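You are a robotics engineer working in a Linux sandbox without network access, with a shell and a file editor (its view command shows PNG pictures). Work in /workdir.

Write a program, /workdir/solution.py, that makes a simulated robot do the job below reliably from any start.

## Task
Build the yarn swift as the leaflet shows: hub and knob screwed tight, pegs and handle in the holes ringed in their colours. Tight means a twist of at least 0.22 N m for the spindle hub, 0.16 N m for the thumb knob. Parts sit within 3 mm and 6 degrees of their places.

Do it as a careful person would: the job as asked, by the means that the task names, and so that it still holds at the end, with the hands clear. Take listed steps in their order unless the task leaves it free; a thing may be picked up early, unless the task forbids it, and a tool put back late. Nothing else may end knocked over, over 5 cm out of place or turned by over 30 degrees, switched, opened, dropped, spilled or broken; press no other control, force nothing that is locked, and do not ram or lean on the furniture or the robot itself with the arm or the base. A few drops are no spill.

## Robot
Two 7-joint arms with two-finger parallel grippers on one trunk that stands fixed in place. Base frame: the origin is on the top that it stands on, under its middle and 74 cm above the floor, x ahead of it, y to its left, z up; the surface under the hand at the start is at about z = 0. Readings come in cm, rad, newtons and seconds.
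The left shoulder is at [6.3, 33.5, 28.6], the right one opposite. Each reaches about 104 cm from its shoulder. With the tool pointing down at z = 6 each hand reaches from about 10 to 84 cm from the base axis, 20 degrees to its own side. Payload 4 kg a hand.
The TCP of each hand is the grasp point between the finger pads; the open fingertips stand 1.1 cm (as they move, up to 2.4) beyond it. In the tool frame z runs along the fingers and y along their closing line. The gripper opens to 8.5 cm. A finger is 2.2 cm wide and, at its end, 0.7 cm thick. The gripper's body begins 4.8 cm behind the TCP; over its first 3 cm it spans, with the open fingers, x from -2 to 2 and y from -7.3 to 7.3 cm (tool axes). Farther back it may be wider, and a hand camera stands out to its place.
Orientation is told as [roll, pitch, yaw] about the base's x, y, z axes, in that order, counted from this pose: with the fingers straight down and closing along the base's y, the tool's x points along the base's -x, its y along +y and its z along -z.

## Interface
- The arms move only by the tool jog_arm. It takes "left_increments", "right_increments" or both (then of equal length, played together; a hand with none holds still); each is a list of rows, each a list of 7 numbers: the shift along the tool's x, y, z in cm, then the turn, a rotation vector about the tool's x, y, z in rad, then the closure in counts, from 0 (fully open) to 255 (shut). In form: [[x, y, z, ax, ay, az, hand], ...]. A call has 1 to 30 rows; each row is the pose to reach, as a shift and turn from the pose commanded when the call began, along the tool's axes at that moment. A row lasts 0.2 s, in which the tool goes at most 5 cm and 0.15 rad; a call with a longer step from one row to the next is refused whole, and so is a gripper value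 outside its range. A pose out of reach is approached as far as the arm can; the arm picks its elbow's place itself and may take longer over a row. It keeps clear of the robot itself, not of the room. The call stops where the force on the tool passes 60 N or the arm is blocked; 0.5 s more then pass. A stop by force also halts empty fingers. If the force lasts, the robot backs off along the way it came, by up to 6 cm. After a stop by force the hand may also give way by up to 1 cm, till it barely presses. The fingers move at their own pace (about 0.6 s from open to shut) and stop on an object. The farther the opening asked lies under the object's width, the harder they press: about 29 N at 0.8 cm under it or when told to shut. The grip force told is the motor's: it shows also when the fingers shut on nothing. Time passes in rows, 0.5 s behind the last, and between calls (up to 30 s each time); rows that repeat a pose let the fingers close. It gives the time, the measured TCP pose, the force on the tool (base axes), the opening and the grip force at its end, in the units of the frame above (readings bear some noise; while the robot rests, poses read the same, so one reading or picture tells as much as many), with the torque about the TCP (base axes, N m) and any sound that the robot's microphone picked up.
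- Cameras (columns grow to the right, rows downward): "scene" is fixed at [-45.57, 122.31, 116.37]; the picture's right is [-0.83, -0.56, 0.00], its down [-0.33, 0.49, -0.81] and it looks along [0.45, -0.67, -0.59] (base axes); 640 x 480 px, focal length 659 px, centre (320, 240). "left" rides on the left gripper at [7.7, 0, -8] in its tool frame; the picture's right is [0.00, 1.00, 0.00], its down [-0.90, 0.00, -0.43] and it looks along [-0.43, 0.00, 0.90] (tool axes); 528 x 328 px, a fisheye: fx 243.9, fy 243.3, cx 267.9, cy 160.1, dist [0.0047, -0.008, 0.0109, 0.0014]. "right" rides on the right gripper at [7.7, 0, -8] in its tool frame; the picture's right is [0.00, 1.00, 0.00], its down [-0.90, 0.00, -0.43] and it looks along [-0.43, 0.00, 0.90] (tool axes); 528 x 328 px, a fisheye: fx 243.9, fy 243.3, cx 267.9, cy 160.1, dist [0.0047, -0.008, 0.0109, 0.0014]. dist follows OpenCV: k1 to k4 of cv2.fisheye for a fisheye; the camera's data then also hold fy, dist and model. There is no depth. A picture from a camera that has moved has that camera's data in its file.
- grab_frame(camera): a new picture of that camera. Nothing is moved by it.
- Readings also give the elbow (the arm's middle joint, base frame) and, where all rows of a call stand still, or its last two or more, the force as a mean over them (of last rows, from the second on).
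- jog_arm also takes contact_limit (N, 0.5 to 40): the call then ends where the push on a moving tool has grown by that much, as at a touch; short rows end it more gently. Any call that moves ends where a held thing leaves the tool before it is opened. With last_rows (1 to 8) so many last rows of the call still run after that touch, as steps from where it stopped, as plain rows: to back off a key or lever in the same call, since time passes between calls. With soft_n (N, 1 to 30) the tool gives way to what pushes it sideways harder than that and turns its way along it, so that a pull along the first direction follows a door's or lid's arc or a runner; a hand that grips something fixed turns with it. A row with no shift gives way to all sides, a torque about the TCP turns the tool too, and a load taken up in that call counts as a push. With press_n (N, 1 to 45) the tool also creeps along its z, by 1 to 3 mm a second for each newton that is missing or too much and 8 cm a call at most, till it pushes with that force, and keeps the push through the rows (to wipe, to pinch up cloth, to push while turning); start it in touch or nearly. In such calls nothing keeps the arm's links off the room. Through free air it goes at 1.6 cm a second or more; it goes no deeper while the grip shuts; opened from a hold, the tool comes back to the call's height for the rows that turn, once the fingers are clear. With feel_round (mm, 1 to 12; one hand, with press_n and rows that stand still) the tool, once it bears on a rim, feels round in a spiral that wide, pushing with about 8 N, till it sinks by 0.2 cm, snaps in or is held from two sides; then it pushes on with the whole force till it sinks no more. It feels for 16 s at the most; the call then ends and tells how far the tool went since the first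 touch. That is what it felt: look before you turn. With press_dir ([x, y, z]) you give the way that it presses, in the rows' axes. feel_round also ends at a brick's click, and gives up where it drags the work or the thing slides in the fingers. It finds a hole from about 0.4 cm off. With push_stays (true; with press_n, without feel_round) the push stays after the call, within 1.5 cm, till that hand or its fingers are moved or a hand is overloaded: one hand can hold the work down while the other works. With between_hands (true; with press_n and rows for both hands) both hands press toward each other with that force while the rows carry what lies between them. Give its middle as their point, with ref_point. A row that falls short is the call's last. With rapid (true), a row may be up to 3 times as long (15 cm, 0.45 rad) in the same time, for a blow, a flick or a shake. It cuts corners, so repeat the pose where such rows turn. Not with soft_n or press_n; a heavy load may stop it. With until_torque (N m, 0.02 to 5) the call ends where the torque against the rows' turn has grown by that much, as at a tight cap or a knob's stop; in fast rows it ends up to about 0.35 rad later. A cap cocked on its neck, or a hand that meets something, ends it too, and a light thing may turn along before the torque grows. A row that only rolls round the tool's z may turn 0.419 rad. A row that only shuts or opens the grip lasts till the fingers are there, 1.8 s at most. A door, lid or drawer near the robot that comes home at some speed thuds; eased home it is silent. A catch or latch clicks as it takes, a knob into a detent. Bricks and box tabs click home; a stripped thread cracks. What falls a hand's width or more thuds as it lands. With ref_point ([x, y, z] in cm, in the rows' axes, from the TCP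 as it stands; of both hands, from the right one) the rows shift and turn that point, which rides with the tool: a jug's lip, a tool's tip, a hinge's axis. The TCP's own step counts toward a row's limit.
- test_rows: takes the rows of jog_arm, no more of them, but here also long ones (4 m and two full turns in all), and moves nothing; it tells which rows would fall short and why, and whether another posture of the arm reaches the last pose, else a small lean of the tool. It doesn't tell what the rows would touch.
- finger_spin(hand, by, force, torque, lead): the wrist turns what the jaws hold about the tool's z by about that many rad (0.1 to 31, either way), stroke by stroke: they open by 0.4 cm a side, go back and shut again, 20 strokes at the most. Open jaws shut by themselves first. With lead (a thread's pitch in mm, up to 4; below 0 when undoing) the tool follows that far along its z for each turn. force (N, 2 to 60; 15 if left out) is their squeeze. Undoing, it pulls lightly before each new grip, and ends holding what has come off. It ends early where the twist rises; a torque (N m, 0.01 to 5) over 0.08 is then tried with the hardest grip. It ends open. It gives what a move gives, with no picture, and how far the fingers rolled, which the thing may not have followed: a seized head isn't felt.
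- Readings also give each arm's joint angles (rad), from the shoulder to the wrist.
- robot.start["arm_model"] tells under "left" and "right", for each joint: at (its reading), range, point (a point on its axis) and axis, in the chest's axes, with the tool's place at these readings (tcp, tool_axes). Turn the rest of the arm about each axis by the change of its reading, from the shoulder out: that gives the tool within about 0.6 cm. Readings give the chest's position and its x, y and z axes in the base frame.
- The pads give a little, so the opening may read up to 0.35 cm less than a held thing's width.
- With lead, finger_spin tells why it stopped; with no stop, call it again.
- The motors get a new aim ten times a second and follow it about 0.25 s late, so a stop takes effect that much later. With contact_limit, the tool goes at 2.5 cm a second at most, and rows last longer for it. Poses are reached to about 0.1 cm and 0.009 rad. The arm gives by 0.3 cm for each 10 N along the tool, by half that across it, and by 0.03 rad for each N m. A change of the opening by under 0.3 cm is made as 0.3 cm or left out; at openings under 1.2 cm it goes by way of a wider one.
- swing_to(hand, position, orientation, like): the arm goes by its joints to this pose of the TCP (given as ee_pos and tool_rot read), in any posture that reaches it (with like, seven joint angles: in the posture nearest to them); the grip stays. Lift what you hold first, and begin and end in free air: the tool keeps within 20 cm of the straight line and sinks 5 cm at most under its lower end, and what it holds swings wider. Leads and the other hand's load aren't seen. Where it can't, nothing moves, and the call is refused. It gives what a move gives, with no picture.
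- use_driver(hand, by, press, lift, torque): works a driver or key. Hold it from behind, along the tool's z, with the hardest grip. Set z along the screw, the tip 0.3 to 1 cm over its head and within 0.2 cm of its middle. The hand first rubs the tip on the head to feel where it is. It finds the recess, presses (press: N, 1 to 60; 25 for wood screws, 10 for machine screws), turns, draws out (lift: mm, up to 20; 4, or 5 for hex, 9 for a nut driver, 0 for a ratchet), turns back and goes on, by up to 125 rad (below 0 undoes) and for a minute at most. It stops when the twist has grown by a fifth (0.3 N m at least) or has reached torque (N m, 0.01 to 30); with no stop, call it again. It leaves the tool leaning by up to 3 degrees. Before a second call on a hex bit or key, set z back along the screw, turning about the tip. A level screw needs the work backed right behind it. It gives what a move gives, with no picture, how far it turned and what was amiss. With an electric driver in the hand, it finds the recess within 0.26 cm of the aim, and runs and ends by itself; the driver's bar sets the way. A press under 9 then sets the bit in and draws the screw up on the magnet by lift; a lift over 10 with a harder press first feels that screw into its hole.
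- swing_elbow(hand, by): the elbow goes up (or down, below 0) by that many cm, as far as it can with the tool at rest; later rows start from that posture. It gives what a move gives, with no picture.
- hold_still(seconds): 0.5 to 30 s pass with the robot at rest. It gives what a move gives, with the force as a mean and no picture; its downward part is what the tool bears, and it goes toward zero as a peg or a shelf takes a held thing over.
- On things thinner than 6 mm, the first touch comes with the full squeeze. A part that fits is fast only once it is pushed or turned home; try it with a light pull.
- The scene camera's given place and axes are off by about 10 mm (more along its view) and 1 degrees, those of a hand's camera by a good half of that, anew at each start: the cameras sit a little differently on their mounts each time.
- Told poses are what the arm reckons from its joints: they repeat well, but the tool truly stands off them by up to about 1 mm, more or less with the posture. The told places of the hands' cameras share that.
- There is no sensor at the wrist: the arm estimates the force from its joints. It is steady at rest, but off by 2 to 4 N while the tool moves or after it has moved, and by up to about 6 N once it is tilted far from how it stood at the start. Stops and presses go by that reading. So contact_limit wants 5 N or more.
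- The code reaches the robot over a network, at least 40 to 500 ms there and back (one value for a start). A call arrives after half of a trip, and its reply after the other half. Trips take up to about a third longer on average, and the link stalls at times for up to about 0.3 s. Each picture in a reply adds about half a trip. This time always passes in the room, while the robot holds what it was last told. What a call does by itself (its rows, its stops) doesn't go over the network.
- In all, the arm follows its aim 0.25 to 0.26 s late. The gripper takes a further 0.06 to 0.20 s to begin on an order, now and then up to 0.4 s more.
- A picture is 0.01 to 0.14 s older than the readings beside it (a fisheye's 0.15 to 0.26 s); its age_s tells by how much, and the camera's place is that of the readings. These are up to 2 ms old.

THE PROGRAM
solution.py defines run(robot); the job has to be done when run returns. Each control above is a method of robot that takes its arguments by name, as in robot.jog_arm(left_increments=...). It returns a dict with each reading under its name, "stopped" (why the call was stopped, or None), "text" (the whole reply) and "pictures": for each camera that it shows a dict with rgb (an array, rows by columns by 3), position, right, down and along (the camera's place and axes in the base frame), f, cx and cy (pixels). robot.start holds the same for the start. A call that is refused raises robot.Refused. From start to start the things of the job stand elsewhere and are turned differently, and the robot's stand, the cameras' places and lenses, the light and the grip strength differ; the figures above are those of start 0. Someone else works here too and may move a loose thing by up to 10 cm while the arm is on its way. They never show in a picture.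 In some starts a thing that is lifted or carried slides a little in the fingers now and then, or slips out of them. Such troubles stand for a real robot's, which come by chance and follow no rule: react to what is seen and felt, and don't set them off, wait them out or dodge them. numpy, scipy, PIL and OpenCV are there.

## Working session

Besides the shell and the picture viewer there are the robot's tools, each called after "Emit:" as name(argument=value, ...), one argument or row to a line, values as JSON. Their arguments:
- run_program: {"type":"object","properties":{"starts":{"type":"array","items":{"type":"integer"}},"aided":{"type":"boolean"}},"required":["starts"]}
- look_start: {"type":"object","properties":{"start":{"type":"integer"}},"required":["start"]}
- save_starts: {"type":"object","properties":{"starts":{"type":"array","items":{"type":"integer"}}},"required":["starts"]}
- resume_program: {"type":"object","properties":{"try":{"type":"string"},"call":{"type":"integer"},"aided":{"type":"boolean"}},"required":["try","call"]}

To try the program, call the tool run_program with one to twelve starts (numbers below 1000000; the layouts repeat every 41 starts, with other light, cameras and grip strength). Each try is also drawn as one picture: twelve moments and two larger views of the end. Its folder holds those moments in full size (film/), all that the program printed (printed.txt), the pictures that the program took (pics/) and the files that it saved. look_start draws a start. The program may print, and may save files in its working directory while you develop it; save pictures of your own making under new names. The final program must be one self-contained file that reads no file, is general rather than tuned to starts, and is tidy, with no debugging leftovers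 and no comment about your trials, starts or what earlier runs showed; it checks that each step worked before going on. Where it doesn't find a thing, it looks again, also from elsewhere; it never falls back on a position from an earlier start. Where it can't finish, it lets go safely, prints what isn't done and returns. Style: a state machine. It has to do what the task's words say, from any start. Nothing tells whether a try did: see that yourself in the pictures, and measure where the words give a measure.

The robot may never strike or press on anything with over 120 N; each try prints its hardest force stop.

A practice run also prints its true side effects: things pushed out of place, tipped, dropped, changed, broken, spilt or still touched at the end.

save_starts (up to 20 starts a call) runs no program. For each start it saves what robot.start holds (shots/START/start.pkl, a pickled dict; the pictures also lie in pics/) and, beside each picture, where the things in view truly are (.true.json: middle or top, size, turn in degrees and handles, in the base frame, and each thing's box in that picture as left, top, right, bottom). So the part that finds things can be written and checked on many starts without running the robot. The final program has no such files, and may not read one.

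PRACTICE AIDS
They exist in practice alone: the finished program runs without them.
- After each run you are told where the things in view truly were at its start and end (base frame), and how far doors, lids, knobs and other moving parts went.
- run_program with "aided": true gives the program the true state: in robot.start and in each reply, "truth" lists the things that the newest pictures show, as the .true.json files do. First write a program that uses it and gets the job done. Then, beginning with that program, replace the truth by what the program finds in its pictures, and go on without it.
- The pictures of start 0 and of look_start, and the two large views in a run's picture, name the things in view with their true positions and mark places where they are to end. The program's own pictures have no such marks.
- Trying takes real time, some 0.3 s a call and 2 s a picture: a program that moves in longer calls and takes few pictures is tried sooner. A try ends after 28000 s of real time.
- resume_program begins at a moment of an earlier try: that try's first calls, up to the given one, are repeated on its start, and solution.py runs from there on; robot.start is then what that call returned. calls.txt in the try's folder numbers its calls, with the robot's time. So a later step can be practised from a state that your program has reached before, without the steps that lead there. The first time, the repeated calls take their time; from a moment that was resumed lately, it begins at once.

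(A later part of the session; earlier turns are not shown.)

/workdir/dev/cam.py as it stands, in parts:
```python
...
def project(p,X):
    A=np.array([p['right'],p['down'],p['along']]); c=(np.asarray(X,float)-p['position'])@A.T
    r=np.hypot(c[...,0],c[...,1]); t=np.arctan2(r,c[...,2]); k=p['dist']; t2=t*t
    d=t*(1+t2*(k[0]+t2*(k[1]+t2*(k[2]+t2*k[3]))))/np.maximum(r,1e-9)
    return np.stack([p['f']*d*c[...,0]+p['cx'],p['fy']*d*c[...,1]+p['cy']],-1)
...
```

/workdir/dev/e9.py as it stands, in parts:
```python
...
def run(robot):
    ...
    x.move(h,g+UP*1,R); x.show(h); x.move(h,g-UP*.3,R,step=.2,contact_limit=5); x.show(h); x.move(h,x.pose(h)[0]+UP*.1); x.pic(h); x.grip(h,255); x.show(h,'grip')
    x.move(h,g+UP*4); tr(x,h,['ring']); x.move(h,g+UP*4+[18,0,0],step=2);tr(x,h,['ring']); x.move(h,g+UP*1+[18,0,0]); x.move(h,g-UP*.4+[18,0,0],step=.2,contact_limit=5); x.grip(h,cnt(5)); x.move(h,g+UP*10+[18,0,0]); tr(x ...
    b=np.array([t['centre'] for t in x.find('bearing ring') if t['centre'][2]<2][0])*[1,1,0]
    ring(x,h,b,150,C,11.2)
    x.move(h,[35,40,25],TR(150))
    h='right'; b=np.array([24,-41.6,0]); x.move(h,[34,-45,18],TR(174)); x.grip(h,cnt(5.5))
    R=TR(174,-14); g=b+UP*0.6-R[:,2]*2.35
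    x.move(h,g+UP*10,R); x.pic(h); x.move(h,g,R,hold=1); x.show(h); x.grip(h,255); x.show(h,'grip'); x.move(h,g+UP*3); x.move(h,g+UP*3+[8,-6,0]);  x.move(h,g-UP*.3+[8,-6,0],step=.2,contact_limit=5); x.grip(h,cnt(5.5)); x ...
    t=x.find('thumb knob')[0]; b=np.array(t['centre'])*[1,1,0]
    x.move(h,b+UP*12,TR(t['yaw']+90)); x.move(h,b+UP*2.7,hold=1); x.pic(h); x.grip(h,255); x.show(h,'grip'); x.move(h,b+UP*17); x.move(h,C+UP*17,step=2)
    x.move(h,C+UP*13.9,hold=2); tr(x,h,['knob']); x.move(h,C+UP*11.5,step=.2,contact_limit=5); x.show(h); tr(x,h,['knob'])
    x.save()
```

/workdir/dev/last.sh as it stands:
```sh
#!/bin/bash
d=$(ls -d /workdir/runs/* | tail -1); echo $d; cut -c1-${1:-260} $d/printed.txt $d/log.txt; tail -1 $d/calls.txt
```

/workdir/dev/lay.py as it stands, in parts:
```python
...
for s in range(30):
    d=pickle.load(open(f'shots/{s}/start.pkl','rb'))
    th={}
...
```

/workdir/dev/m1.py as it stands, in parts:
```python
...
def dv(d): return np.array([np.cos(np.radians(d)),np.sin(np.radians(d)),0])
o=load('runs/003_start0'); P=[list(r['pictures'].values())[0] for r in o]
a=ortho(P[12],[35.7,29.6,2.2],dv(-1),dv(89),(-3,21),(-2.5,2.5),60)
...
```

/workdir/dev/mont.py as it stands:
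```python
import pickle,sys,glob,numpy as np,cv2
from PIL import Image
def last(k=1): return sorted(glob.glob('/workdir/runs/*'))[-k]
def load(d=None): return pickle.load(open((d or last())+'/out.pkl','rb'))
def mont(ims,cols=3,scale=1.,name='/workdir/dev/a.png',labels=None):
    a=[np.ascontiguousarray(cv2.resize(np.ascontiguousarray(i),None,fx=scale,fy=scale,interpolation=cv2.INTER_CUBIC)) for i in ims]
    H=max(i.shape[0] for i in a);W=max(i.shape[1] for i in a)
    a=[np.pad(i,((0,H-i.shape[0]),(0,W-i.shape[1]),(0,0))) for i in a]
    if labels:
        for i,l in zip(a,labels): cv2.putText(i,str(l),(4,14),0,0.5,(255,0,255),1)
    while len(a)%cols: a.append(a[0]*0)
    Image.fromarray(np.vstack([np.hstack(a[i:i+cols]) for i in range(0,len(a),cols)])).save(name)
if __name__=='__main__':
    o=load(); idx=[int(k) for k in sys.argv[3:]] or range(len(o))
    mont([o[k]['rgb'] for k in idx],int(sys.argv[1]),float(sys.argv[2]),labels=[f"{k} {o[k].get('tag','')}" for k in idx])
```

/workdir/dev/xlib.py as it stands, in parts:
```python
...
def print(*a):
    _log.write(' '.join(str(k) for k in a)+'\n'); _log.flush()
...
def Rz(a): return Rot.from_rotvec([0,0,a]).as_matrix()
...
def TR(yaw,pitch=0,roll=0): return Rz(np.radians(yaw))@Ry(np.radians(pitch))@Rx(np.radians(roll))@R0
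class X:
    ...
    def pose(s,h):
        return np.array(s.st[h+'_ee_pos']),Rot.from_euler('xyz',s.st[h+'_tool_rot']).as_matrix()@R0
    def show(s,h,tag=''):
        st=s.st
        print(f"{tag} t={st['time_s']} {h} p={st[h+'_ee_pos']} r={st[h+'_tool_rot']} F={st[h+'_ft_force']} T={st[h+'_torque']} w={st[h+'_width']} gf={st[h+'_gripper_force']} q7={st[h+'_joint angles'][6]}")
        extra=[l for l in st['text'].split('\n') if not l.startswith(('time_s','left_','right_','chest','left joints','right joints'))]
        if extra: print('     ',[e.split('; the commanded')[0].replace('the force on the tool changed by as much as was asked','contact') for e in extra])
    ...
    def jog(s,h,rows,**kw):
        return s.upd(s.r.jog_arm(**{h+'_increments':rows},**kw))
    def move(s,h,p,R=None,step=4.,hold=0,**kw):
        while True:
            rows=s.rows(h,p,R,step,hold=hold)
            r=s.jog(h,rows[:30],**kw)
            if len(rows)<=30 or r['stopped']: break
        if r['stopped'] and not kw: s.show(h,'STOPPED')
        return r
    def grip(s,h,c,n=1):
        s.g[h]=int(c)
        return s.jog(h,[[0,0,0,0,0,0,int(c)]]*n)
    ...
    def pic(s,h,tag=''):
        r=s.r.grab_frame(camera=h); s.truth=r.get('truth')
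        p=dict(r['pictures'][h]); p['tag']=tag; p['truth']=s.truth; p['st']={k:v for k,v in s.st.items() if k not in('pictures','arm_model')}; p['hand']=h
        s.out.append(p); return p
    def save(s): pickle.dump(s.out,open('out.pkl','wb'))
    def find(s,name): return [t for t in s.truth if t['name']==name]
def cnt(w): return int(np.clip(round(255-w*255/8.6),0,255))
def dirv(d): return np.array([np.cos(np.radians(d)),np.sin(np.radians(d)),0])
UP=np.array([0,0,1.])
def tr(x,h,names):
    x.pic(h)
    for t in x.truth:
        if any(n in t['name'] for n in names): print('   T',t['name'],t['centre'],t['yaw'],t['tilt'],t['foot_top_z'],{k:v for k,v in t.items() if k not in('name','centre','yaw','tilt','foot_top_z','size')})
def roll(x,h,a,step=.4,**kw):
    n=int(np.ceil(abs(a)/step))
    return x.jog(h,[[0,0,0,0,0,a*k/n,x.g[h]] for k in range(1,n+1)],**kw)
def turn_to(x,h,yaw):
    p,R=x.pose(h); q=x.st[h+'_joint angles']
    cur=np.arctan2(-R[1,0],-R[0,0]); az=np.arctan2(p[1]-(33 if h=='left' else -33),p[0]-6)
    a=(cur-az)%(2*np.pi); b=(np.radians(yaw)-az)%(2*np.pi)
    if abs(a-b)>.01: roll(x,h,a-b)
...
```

View /workdir/dev/a.png

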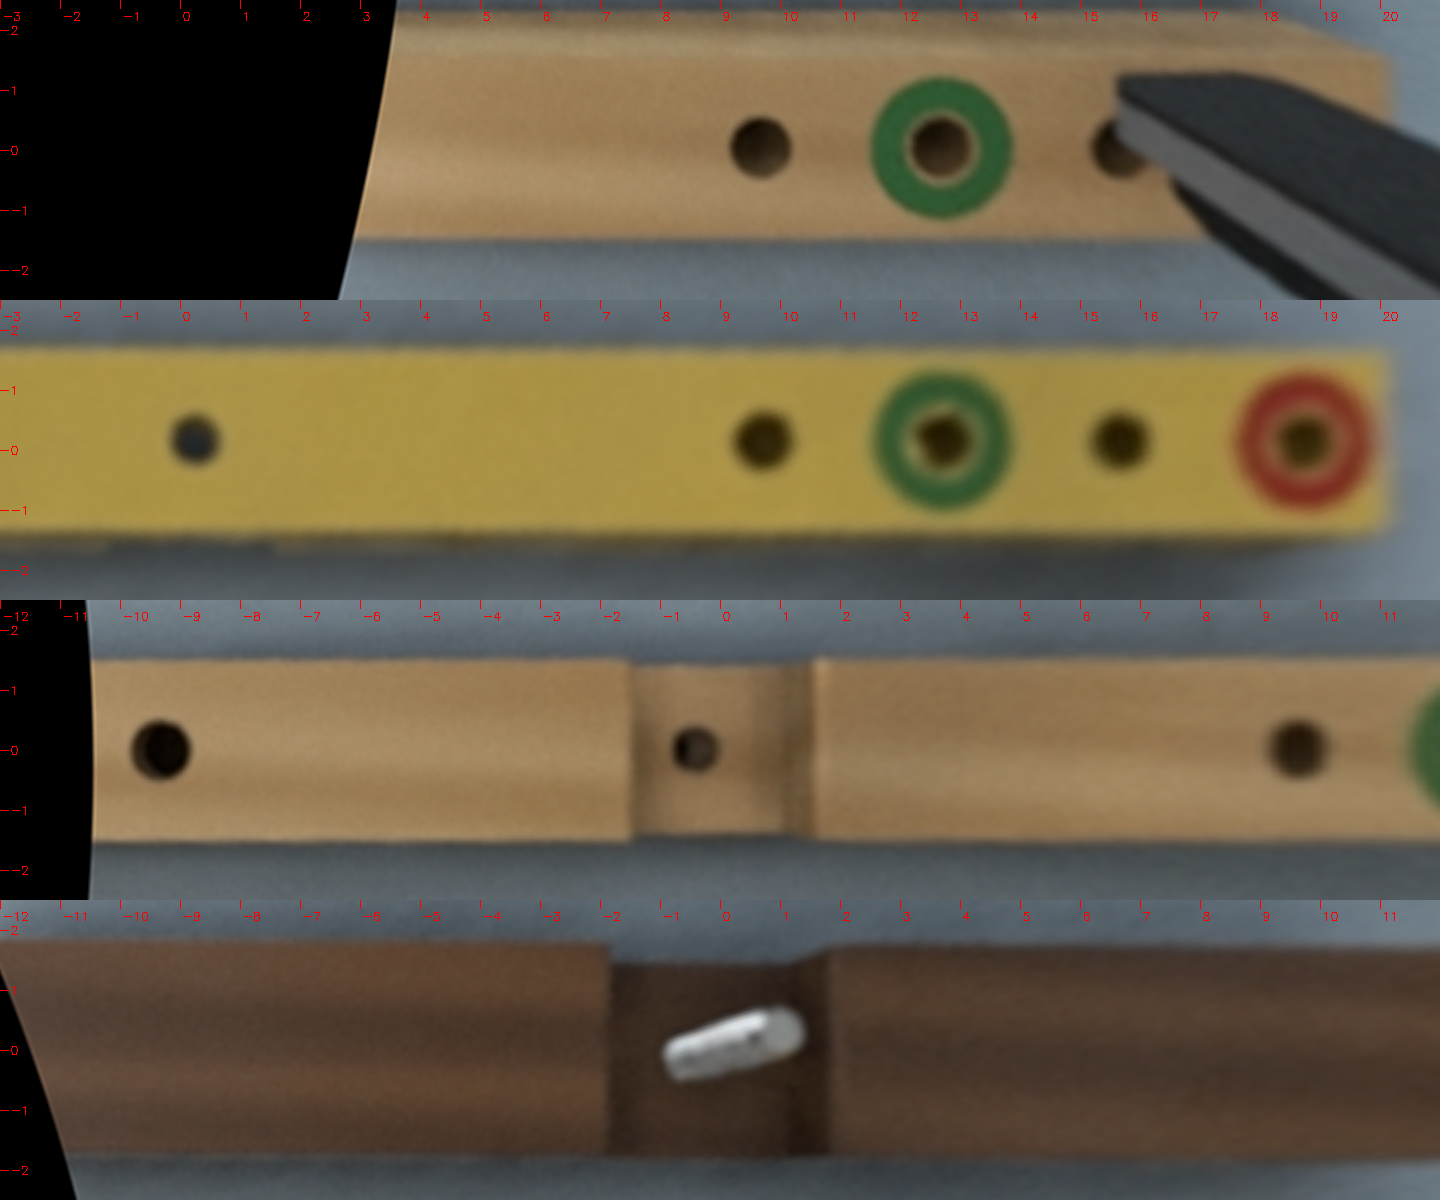

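```bash
cd /workdir; cat > dev/e11.py <<'E'
def settle(x,h,p):
    x.move(h,p,hold=2); e=np.array(p)-x.pose(h)[0]
    if np.abs(e[:2]).max()>.03: x.move(h,p,hold=2)
def run(robot):
    t0=time.time()
    x=X(robot); h='left'; x.g[h]=cnt(5.3); C=np.array([33,-1.5,0]); Y=-28
    x.move(h,C+UP*18); turn_to(x,h,150); x.move(h,[35,35,25],TR(150))
    h='right'; x.move(h,[35,-45,25],TR(90)); x.move(h,[42.2,-30.8,18],TR(180)); x.grip(h,cnt(3)); tr(x,h,['peg','upper'])
    b=np.array([42.2,-30.8,0]); x.move(h,b+UP*15,TR(182)); x.move(h,b+UP*7.5,hold=1,contact_limit=8); x.show(h); x.pic(h); x.grip(h,255); x.show(h,'grip'); x.pic(h)
    x.move(h,b+UP*8.5,step=.3); x.show(h,'pull');x.move(h,b+UP*19); x.show(h); x.pic(h)
    c=np.array([28.6,-20.1,0]); g=c+12.5*dirv(-16)
    x.move(h,g+UP*19,step=2); settle(x,h,g+UP*9.1); tr(x,h,['skein']); x.move(h,g+UP*6.5,step=.2,contact_limit=5); x.show(h,'down')
    if x.pose(h)[0][2]>8.3: x.jog(h,[[0,0,0,0,0,0,255]]*5,press_n=6,feel_round=3); x.show(h,'feel')
    for f in (4,8,14,20):
        x.jog(h,[[0,0,0,0,0,0,255]]*6,press_n=f); x.show(h,'press')
    tr(x,h,['skein']); p=x.pose(h)[0]; x.move(h,p+UP*.6,step=.2); x.show(h,'pull'); tr(x,h,['skein','upper']); x.move(h,p,step=.2,contact_limit=10)
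    x.grip(h,cnt(3)); x.move(h,p+UP*12); tr(x,h,['skein'])
    print('real',time.time()-t0)
    # handle, leaning grip
    b=np.array([17.9,-33,0]); R=TR(180,-28); g=b+UP*3.6-R[:,2]*1.0
    x.move(h,[28,-45,20],R); x.move(h,g+UP*12,R); x.grip(h,cnt(4.5)); x.pic(h); x.move(h,g-R[:,2]*4+UP,R); x.pic(h); x.move(h,g,R,hold=1); x.show(h); x.pic(h); x.grip(h,255); x.show(h,'grip'); x.move(h,g+UP*14); tr(x,h,['handle'])
    d=g-b; b2=c+18.5*dirv(-16); R2=TR(180+70,-28); d=Rz(np.radians(70))@d
    x.move(h,b2+d+UP*14,R2,step=2); x.move(h,b2+d+UP*3.2,hold=2); tr(x,h,['handle']); x.move(h,b2+d+UP*.3,step=.2,contact_limit=5); x.show(h,'down'); tr(x,h,['handle'])
    dn=list(-R2[2])
    if x.pose(h)[0][2]-d[2]>1.9: x.jog(h,[[0,0,0,0,0,0,255]]*5,press_n=6,feel_round=3,press_dir=dn); x.show(h,'feel')
    for f in (6,14):
        x.jog(h,[[0,0,0,0,0,0,255]]*6,press_n=f,press_dir=dn); x.show(h,'press')
    tr(x,h,['handle']); x.grip(h,cnt(4.5)); p=x.pose(h)[0]; x.move(h,p+UP*18); tr(x,h,['handle'])
    b=np.array([24,-41.6,0]); x.move(h,[34,-45,20],TR(174)); x.grip(h,cnt(5.5))
    R=TR(174,-14); g=b+UP*0.6-R[:,2]*2.35
    x.move(h,g+UP*10,R); x.move(h,g,R,hold=1); x.grip(h,255); x.move(h,g+UP*2); x.move(h,g+UP*2+[8,-6,0]);  x.move(h,g-UP*.3+[8,-6,0],step=.2,contact_limit=5); x.grip(h,cnt(5.5)); x.move(h,g+UP*12+[8,-6,0]); tr(x,h,['knob'])
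    t=x.find('thumb knob')[0]; b=np.array(t['centre'])*[1,1,0]
    x.move(h,b+UP*12,TR(t['yaw']+135+45)); x.move(h,b+UP*2.7,hold=1); x.pic(h); x.grip(h,255); x.show(h,'grip'); x.move(h,b+UP*17); x.move(h,C+UP*17,TR(340),step=2); tr(x,h,['knob','hub'])
    settle(x,h,C+UP*13.9); tr(x,h,['knob']); x.move(h,C+UP*11.5,step=.2,contact_limit=5); x.show(h); tr(x,h,['knob'])
    x.jog(h,[[0,0,0,0,0,0,255]]*5,press_n=8,feel_round=2); x.show(h,'feel'); tr(x,h,['knob'])
    for s in range(14):
        r=roll(x,h,1.25*np.pi,step=.3,press_n=8,until_torque=0.15); x.show(h,'roll'); tr(x,h,['knob','stud'])
        if r['stopped']: break
        x.grip(h,cnt(5)); roll(x,h,-1.25*np.pi); x.grip(h,255); x.show(h,'grip')
    for k in range(14):
        roll(x,h,.06,step=.03,press_n=15); x.show(h,'roll')
        if k%2==0: tr(x,h,['knob','stud','hub'])
    print('real',time.time()-t0)
    x.save()
E
cat dev/xlib.py dev/e11.py > solution.py
```

```text
(no output)
```

Emit:
resume_program(
  try="010_start0",
  call=151,
  aided=true,
)

```text
start 0: the program ran to its end; ended at 588 s after 105 calls; force stops 0; side effects: swift knob is still touched; picture: runs/014_start0/film.png
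truly, at the start (base frame, cm): studded foot bar middle [25.3, -2.8, 2.1], turned -14.0 degrees; cross foot bar middle [31.9, 12.0, 1.4], turned -162.0 degrees; bearing ring middle [50.9, 36.4, 0.4], turned 87.0 degrees; bearing ring middle [17.7, 36.9, 0.4], turned 12.0 degrees; lower arm middle [35.7, 29.6, 1.1], turned 179.0 degrees; upper arm middle [28.6, -20.1, 1.1], turned -16.0 degrees; skein peg middle [28.7, -31.2, 5.8], turned 2.0 degrees; skein peg middle [33.2, -31.1, 5.8], turned 2.0 degrees; skein peg middle [37.7, -30.9, 5.8], turned 2.0 degrees; skein peg middle [42.2, -30.8, 5.8], turned 2.0 degrees; winding handle middle [17.9, -33.0, 2.7], turned 123.0 degrees; spindle hub middle [40.5, 43.2, 1.8], turned 40.0 degrees; thumb knob middle [24.0, -41.6, 1.2], turned 84.0 degrees; yarn swift leaflet middle [65.6, 1.3, 13.3], turned -87.0 degrees; peg block middle [33.2, -31.1, 1.2], turned -88.0 degrees
truly, at the end (base frame, cm): studded foot bar middle [33.4, -1.3, 2.1], turned -29.0 degrees; cross foot bar middle [33.3, -1.3, 1.4], turned -119.0 degrees; bearing ring middle [50.9, 36.4, 0.4], turned 87.0 degrees; bearing ring middle [17.7, 36.9, 0.4], turned 12.0 degrees; lower arm middle [35.7, 29.6, 1.1], turned 179.0 degrees; upper arm middle [28.5, -20.1, 1.1], turned -16.0 degrees; skein peg middle [28.6, -31.2, 5.8], turned 1.0 degrees; skein peg middle [33.2, -31.1, 5.8], turned 2.0 degrees; skein peg middle [37.7, -30.9, 5.8], turned 2.0 degrees; skein peg middle [40.5, -23.5, 5.6], turned 1.0 degrees; winding handle middle [46.4, -25.2, 3.6], turned -167.0 degrees; spindle hub middle [33.4, -1.3, 6.7], turned -176.0 degrees; thumb knob middle [33.4, -1.3, 11.4], turned 172.0 degrees; yarn swift leaflet middle [65.6, 1.3, 13.3], turned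 -87.0 degrees; peg block middle [33.2, -31.1, 1.2], turned -88.0 degrees
```

```bash
cd /workdir; dev/last.sh 200 | grep -v 'peg \[\(28\|33\|37\)' | sed 's/ r=\[[^]]*\]//; s/ gf=[^ ]*//' | uniq
```

```text
/workdir/runs/014_start0
   T upper arm [28.6, -20.1, 1.1] -16.0 0 [0.0, 2.2] {}
   T skein peg [42.2, -30.8, 5.8] 2.0 0 [1.1, 10.5] {}
   T peg block [33.2, -31.1, 1.2] -88.0 0 [0.0, 2.4] {}
 t=418.9 right p=[42.23, -30.81, 7.5] F=[0.4, 0.1, 0.5] T=[-0.07, 0.11, 0.15] w=2.99 q7=0.232
grip t=421.0 right p=[42.23, -30.81, 7.5] F=[0.6, -0.2, 0.7] T=[-0.06, 0.17, 0.15] w=1.4 q7=0.23
pull t=423.3 right p=[42.2, -30.81, 8.55] F=[-0.3, 0.1, -0.7] T=[-0.02, -0.13, -0.2] w=1.4 q7=0.22
 t=424.9 right p=[42.21, -30.76, 18.97] F=[1.5, -0.2, -0.4] T=[-0.12, 0.13, 0.03] w=1.4 q7=0.101
   T skein peg [40.6, -23.5, 7.4] 2.0 0 [2.7, 12.1] {}
down t=432.9 right p=[40.59, -23.57, 7.27] F=[-1.0, -0.9, 1.5] T=[0.09, 0.1, 0.08] w=1.4 q7=0.005
      ['stopped in row 11 (right hand): contact']
press t=435.0 right p=[40.62, -23.55, 7.26] F=[-1.4, -0.6, 3.7] T=[0.04, 0.08, 0.07] w=1.4 q7=0.005
press t=437.1 right p=[40.64, -23.54, 7.24] F=[-2.3, -1.1, 8.3] T=[0.02, 0.11, 0.08] w=1.43 q7=0.005
press t=439.2 right p=[40.66, -23.56, 7.13] F=[-2.8, -0.4, 15.2] T=[-0.05, 0.17, 0.1] w=1.4 q7=0.009
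press t=441.4 right p=[40.75, -23.55, 7.02] F=[-2.3, -2.4, 18.9] T=[-0.1, 0.18, 0.1] w=1.4 q7=0.007
   T skein peg [40.7, -23.5, 5.6] 1.0 1 [0.9, 10.3] {}
pull t=443.4 right p=[40.75, -23.55, 7.02] F=[-0.1, -0.5, 4.6] T=[0.13, 0.02, 0.15] w=1.4 q7=0.01
   T upper arm [28.6, -20.1, 1.1] -16.0 0 [0.0, 2.2] {}
   T skein peg [40.7, -23.5, 5.6] 1.0 1 [0.9, 10.3] {}
   T skein peg [40.6, -23.5, 5.6] 1.0 0 [0.9, 10.3] {}
real 71.7199547290802
 t=459.2 right p=[18.39, -32.98, 4.5] F=[0.1, -0.9, 1.0] T=[0.14, -0.07, -0.07] w=4.45 q7=0.276
grip t=461.4 right p=[18.4, -32.98, 4.51] F=[0.2, -1.2, 0.9] T=[0.18, -0.04, -0.08] w=2.16 q7=0.276
   T winding handle [17.8, -33.1, 16.6] 123.0 0 [14.0, 19.3] {}
   T winding handle [46.4, -25.2, 5.9] -167.0 1 [3.3, 8.6] {}
down t=473.9 right p=[46.54, -24.67, 5.42] F=[0.5, 1.2, 1.1] T=[-0.28, -0.09, 0.09] w=2.16 q7=0.6
      ['stopped in row 15 (right hand): contact']
   T winding handle [46.4, -25.2, 3.6] -167.0 1 [0.9, 6.2] {}
press t=476.7 right p=[46.55, -24.67, 5.42] F=[-1.4, 1.0, 7.5] T=[-0.28, -0.1, 0.11] w=2.16 q7=0.599
press t=478.8 right p=[46.57, -24.67, 5.41] F=[-2.6, 0.7, 13.8] T=[-0.28, -0.02, 0.1] w=2.16 q7=0.599
   T winding handle [46.4, -25.2, 3.6] -167.0 1 [0.9, 6.2] {}
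   T winding handle [46.4, -25.2, 3.6] -167.0 0 [0.9, 6.2] {}
   T thumb knob [32.1, -47.5, 1.2] 84.0 0 [0.0, 2.3] {}
grip t=511.1 right p=[32.16, -47.5, 2.7] F=[0.9, 0.7, 0.7] T=[-0.18, 0.24, 0.16] w=3.35 q7=1.953
   T spindle hub [33.0, -1.5, 6.7] -175.0 0 [2.7, 10.7] {}
   T thumb knob [33.1, -1.6, 15.7] 160.0 0 [14.5, 16.8] {}
   T thumb knob [33.1, -1.5, 12.8] 160.0 0 [11.6, 13.9] {}
 t=525.4 right p=[33.03, -1.48, 12.87] F=[-0.7, -0.9, 0.5] T=[-0.14, 0.13, 0.03] w=3.35 q7=1.588
      ['stopped in row 8 (right hand): contact']
   T thumb knob [33.1, -1.5, 11.7] 160.0 0 [10.5, 12.8] {}
feel t=543.4 right p=[32.99, -1.42, 12.57] F=[-7.8, -3.0, 11.5] T=[0.04, -0.01, 0.11] w=3.35 q7=1.562
      ['the right tool went since the first touch: [-0.05, 0.05, -0.04]']
   T thumb knob [33.1, -1.4, 11.5] 159.0 0 [10.3, 12.6] {}
roll t=550.8 right p=[33.4, -1.44, 12.5] F=[-1.2, -3.1, 6.3] T=[0.01, 0.13, 0.03] w=3.35 q7=-1.67
   T studded foot bar [33.4, -1.4, 2.1] -29.0 0 [0.0, 4.1] {}
   T thumb knob [33.4, -1.4, 11.4] -65.0 0 [10.2, 12.6] {}
grip t=559.1 right p=[33.36, -1.34, 12.15] F=[1.1, 1.4, -0.1] T=[0.04, -0.11, -0.03] w=3.35 q7=1.044
roll t=564.2 right p=[33.38, -1.35, 12.11] F=[0.5, 1.0, 0.9] T=[-0.42, 0.14, -0.25] w=3.35 q7=-0.154
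      ['stopped in row 6 (right hand): the torque grew by the amount asked']
   T studded foot bar [33.4, -1.4, 2.1] -29.0 0 [0.0, 4.1] {}
   T thumb knob [33.3, -1.4, 11.4] -148.0 0 [10.2, 12.5] {}
roll t=566.2 right p=[33.4, -1.28, 11.9] F=[-1.6, -3.8, 14.4] T=[0.04, 0.09, -0.09] w=3.35 q7=-0.206
   T studded foot bar [33.4, -1.4, 2.1] -29.0 0 [0.0, 4.1] {}
   T spindle hub [33.4, -1.4, 6.7] -176.0 0 [2.7, 10.7] {}
   T thumb knob [33.4, -1.4, 11.4] -148.0 0 [10.2, 12.5] {}
roll t=568.1 right p=[33.41, -1.26, 11.8] F=[0.3, -2.9, 10.6] T=[-0.03, -0.04, 0.11] w=3.33 q7=-0.257
roll t=569.5 right p=[33.43, -1.26, 11.77] F=[-0.8, -2.2, 14.0] T=[-0.13, 0.11, 0.2] w=3.33 q7=-0.304
   T studded foot bar [33.4, -1.4, 2.1] -29.0 0 [0.0, 4.1] {}
   T spindle hub [33.4, -1.4, 6.7] -176.0 0 [2.7, 10.7] {}
   T thumb knob [33.4, -1.4, 11.4] -151.0 0 [10.2, 12.5] {}
roll t=571.4 right p=[33.44, -1.24, 11.75] F=[-0.2, -3.8, 15.0] T=[-0.17, 0.21, 0.29] w=3.33 q7=-0.353
roll t=572.8 right p=[33.44, -1.23, 11.72] F=[0.2, -3.0, 15.4] T=[-0.35, 0.41, 0.16] w=3.33 q7=-0.403
   T studded foot bar [33.4, -1.4, 2.1] -29.0 0 [0.0, 4.1] {}
   T spindle hub [33.4, -1.4, 6.7] -176.0 0 [2.7, 10.7] {}
   T thumb knob [33.4, -1.4, 11.4] -158.0 0 [10.2, 12.5] {}
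roll t=574.6 right p=[33.45, -1.23, 11.71] F=[0.1, -3.8, 16.2] T=[-0.21, 0.1, 0.14] w=3.33 q7=-0.449
roll t=576.0 right p=[33.46, -1.23, 11.71] F=[0.4, -3.3, 13.3] T=[-0.08, 0.32, -0.06] w=3.33 q7=-0.499
   T studded foot bar [33.4, -1.3, 2.1] -29.0 0 [0.0, 4.1] {}
   T spindle hub [33.4, -1.3, 6.7] -176.0 0 [2.7, 10.7] {}
   T thumb knob [33.4, -1.3, 11.4] -164.0 0 [10.2, 12.5] {}
roll t=577.9 right p=[33.47, -1.23, 11.7] F=[-0.6, -4.7, 15.2] T=[0.21, 0.13, 0.05] w=3.33 q7=-0.543
roll t=579.2 right p=[33.48, -1.23, 11.7] F=[0.6, -2.0, 13.0] T=[-0.02, -0.03, -0.03] w=3.33 q7=-0.593
   T studded foot bar [33.4, -1.3, 2.1] -29.0 0 [0.0, 4.1] {}
   T spindle hub [33.4, -1.3, 6.7] -176.0 0 [2.7, 10.7] {}
   T thumb knob [33.4, -1.3, 11.4] -171.0 0 [10.2, 12.5] {}
roll t=581.1 right p=[33.48, -1.23, 11.69] F=[0.2, -3.4, 14.4] T=[0.12, -0.09, -0.09] w=3.33 q7=-0.637
roll t=582.5 right p=[33.49, -1.24, 11.69] F=[0.1, -3.1, 14.9] T=[0.13, 0.0, 0.04] w=3.33 q7=-0.686
   T studded foot bar [33.4, -1.3, 2.1] -29.0 0 [0.0, 4.1] {}
   T spindle hub [33.4, -1.3, 6.7] -176.0 0 [2.7, 10.7] {}
   T thumb knob [33.4, -1.3, 11.4] -177.0 0 [10.2, 12.5] {}
roll t=584.3 right p=[33.49, -1.24, 11.68] F=[0.1, -2.2, 15.0] T=[-0.06, -0.14, 0.09] w=3.33 q7=-0.733
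roll t=585.6 right p=[33.5, -1.24, 11.68] F=[1.0, -3.0, 13.9] T=[0.15, -0.06, 0.14] w=3.33 q7=-0.784
   T studded foot bar [33.4, -1.3, 2.1] -29.0 0 [0.0, 4.1] {}
   T spindle hub [33.4, -1.3, 6.7] -176.0 0 [2.7, 10.7] {}
   T thumb knob [33.4, -1.3, 11.4] 176.0 0 [10.2, 12.5] {}
roll t=587.6 right p=[33.5, -1.25, 11.68] F=[-0.2, -1.7, 14.7] T=[-0.28, -0.06, -0.07] w=3.33 q7=-0.829
real 303.7759938240051
256 587.6 s jog_arm
```

```bash
cd /workdir; cat > dev/m2.py <<'E'
import sys; sys.path.insert(0,'dev')
from mont import *; from cam import *
xs=np.arange(100,-45,-.5); ys=np.arange(100,-100,-.5)
X=np.stack(np.broadcast_arrays(xs[:,None],ys[None,:],0.),-1)
ims=[];S=[0,2,8,11,13,16,18,20,22,28,7,14]
for s in S:
    d=pickle.load(open(f'shots/{s}/start.pkl','rb'))
    p=d['pictures']['scene']; c=(X-p['position'])@np.array([p['right'],p['down'],p['along']]).T
    uv=(c[...,:2]/np.maximum(c[...,2:],1e-3)*p['f']+[p['cx'],p['cy']]).astype(np.float32)
    im=cv2.remap(p['rgb'],uv[...,0],uv[...,1],cv2.INTER_LINEAR)
    for h in ('left','right'):
        p=d['pictures'][h]; uv=project(p,X).astype(np.float32); a=cv2.remap(p['rgb'],uv[...,0],uv[...,1],cv2.INTER_LINEAR)
        bl=lambda a:(a[...,2].astype(int)-a[...,0]>12)&(a[...,1]>60)
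        m=bl(a)&~bl(im); im[m]=a[m]
    for v in range(-40,101,20): cv2.line(im,(0,int((100-v)*2)),(6,int((100-v)*2)),(255,0,0)); cv2.putText(im,str(v),(8,int((100-v)*2)+4),0,.3,(255,0,0))
    for v in range(-80,81,20): cv2.putText(im,str(v),(int((100-v)*2)-6,286),0,.3,(255,0,0))
    for y in (33,-33,0): cv2.circle(im,(int((100-y)*2),int((100-(6 if y else 0))*2)),10,(255,0,0))
    ims.append(im)
mont(ims,4,1.1,labels=S)
# constancy of the told mount
from scipy.spatial.transform import Rotation as Rot
o=load('runs/014_start0'); M=[]
for p in o:
    h=p['hand']; R=Rot.from_euler('xyz',p['st'][h+'_tool_rot']).as_matrix()@np.diag([-1.,1,-1])
    M.append(np.r_[R.T@(p['position']-np.array(p['st'][h+'_ee_pos'])),Rot.from_matrix(R.T@np.array([p['right'],p['down'],p['along']]).T).as_rotvec()])
M=np.array(M); print(M.mean(0).round(4),M.std(0).round(4)); print((M-M.mean(0))[:8].round(4))
E
python3 dev/m2.py
```

```text
[ 7.7179 -0.0378 -8.0104 -0.3499 -0.3483  1.5427] [0.0476 0.0447 0.0284 0.0016 0.0016 0.0008]
[[-0.0239  0.0007 -0.0067  0.0011  0.0004 -0.0008]
 [-0.0475 -0.0289 -0.0041 -0.0006  0.0012 -0.0002]
 [-0.0371 -0.0225 -0.0041  0.0007  0.0002 -0.0007]
 [-0.0013 -0.0728  0.0207  0.0007  0.0018  0.    ]
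 [-0.0222 -0.0437 -0.0394  0.0009  0.0025 -0.0003]
 [-0.0524 -0.0281  0.0188  0.001   0.0019  0.0016]
 [-0.0411 -0.0154  0.0212  0.0012  0.001   0.0004]
 [-0.0266 -0.0183  0.0459 -0.0014 -0.0003  0.0003]]
```

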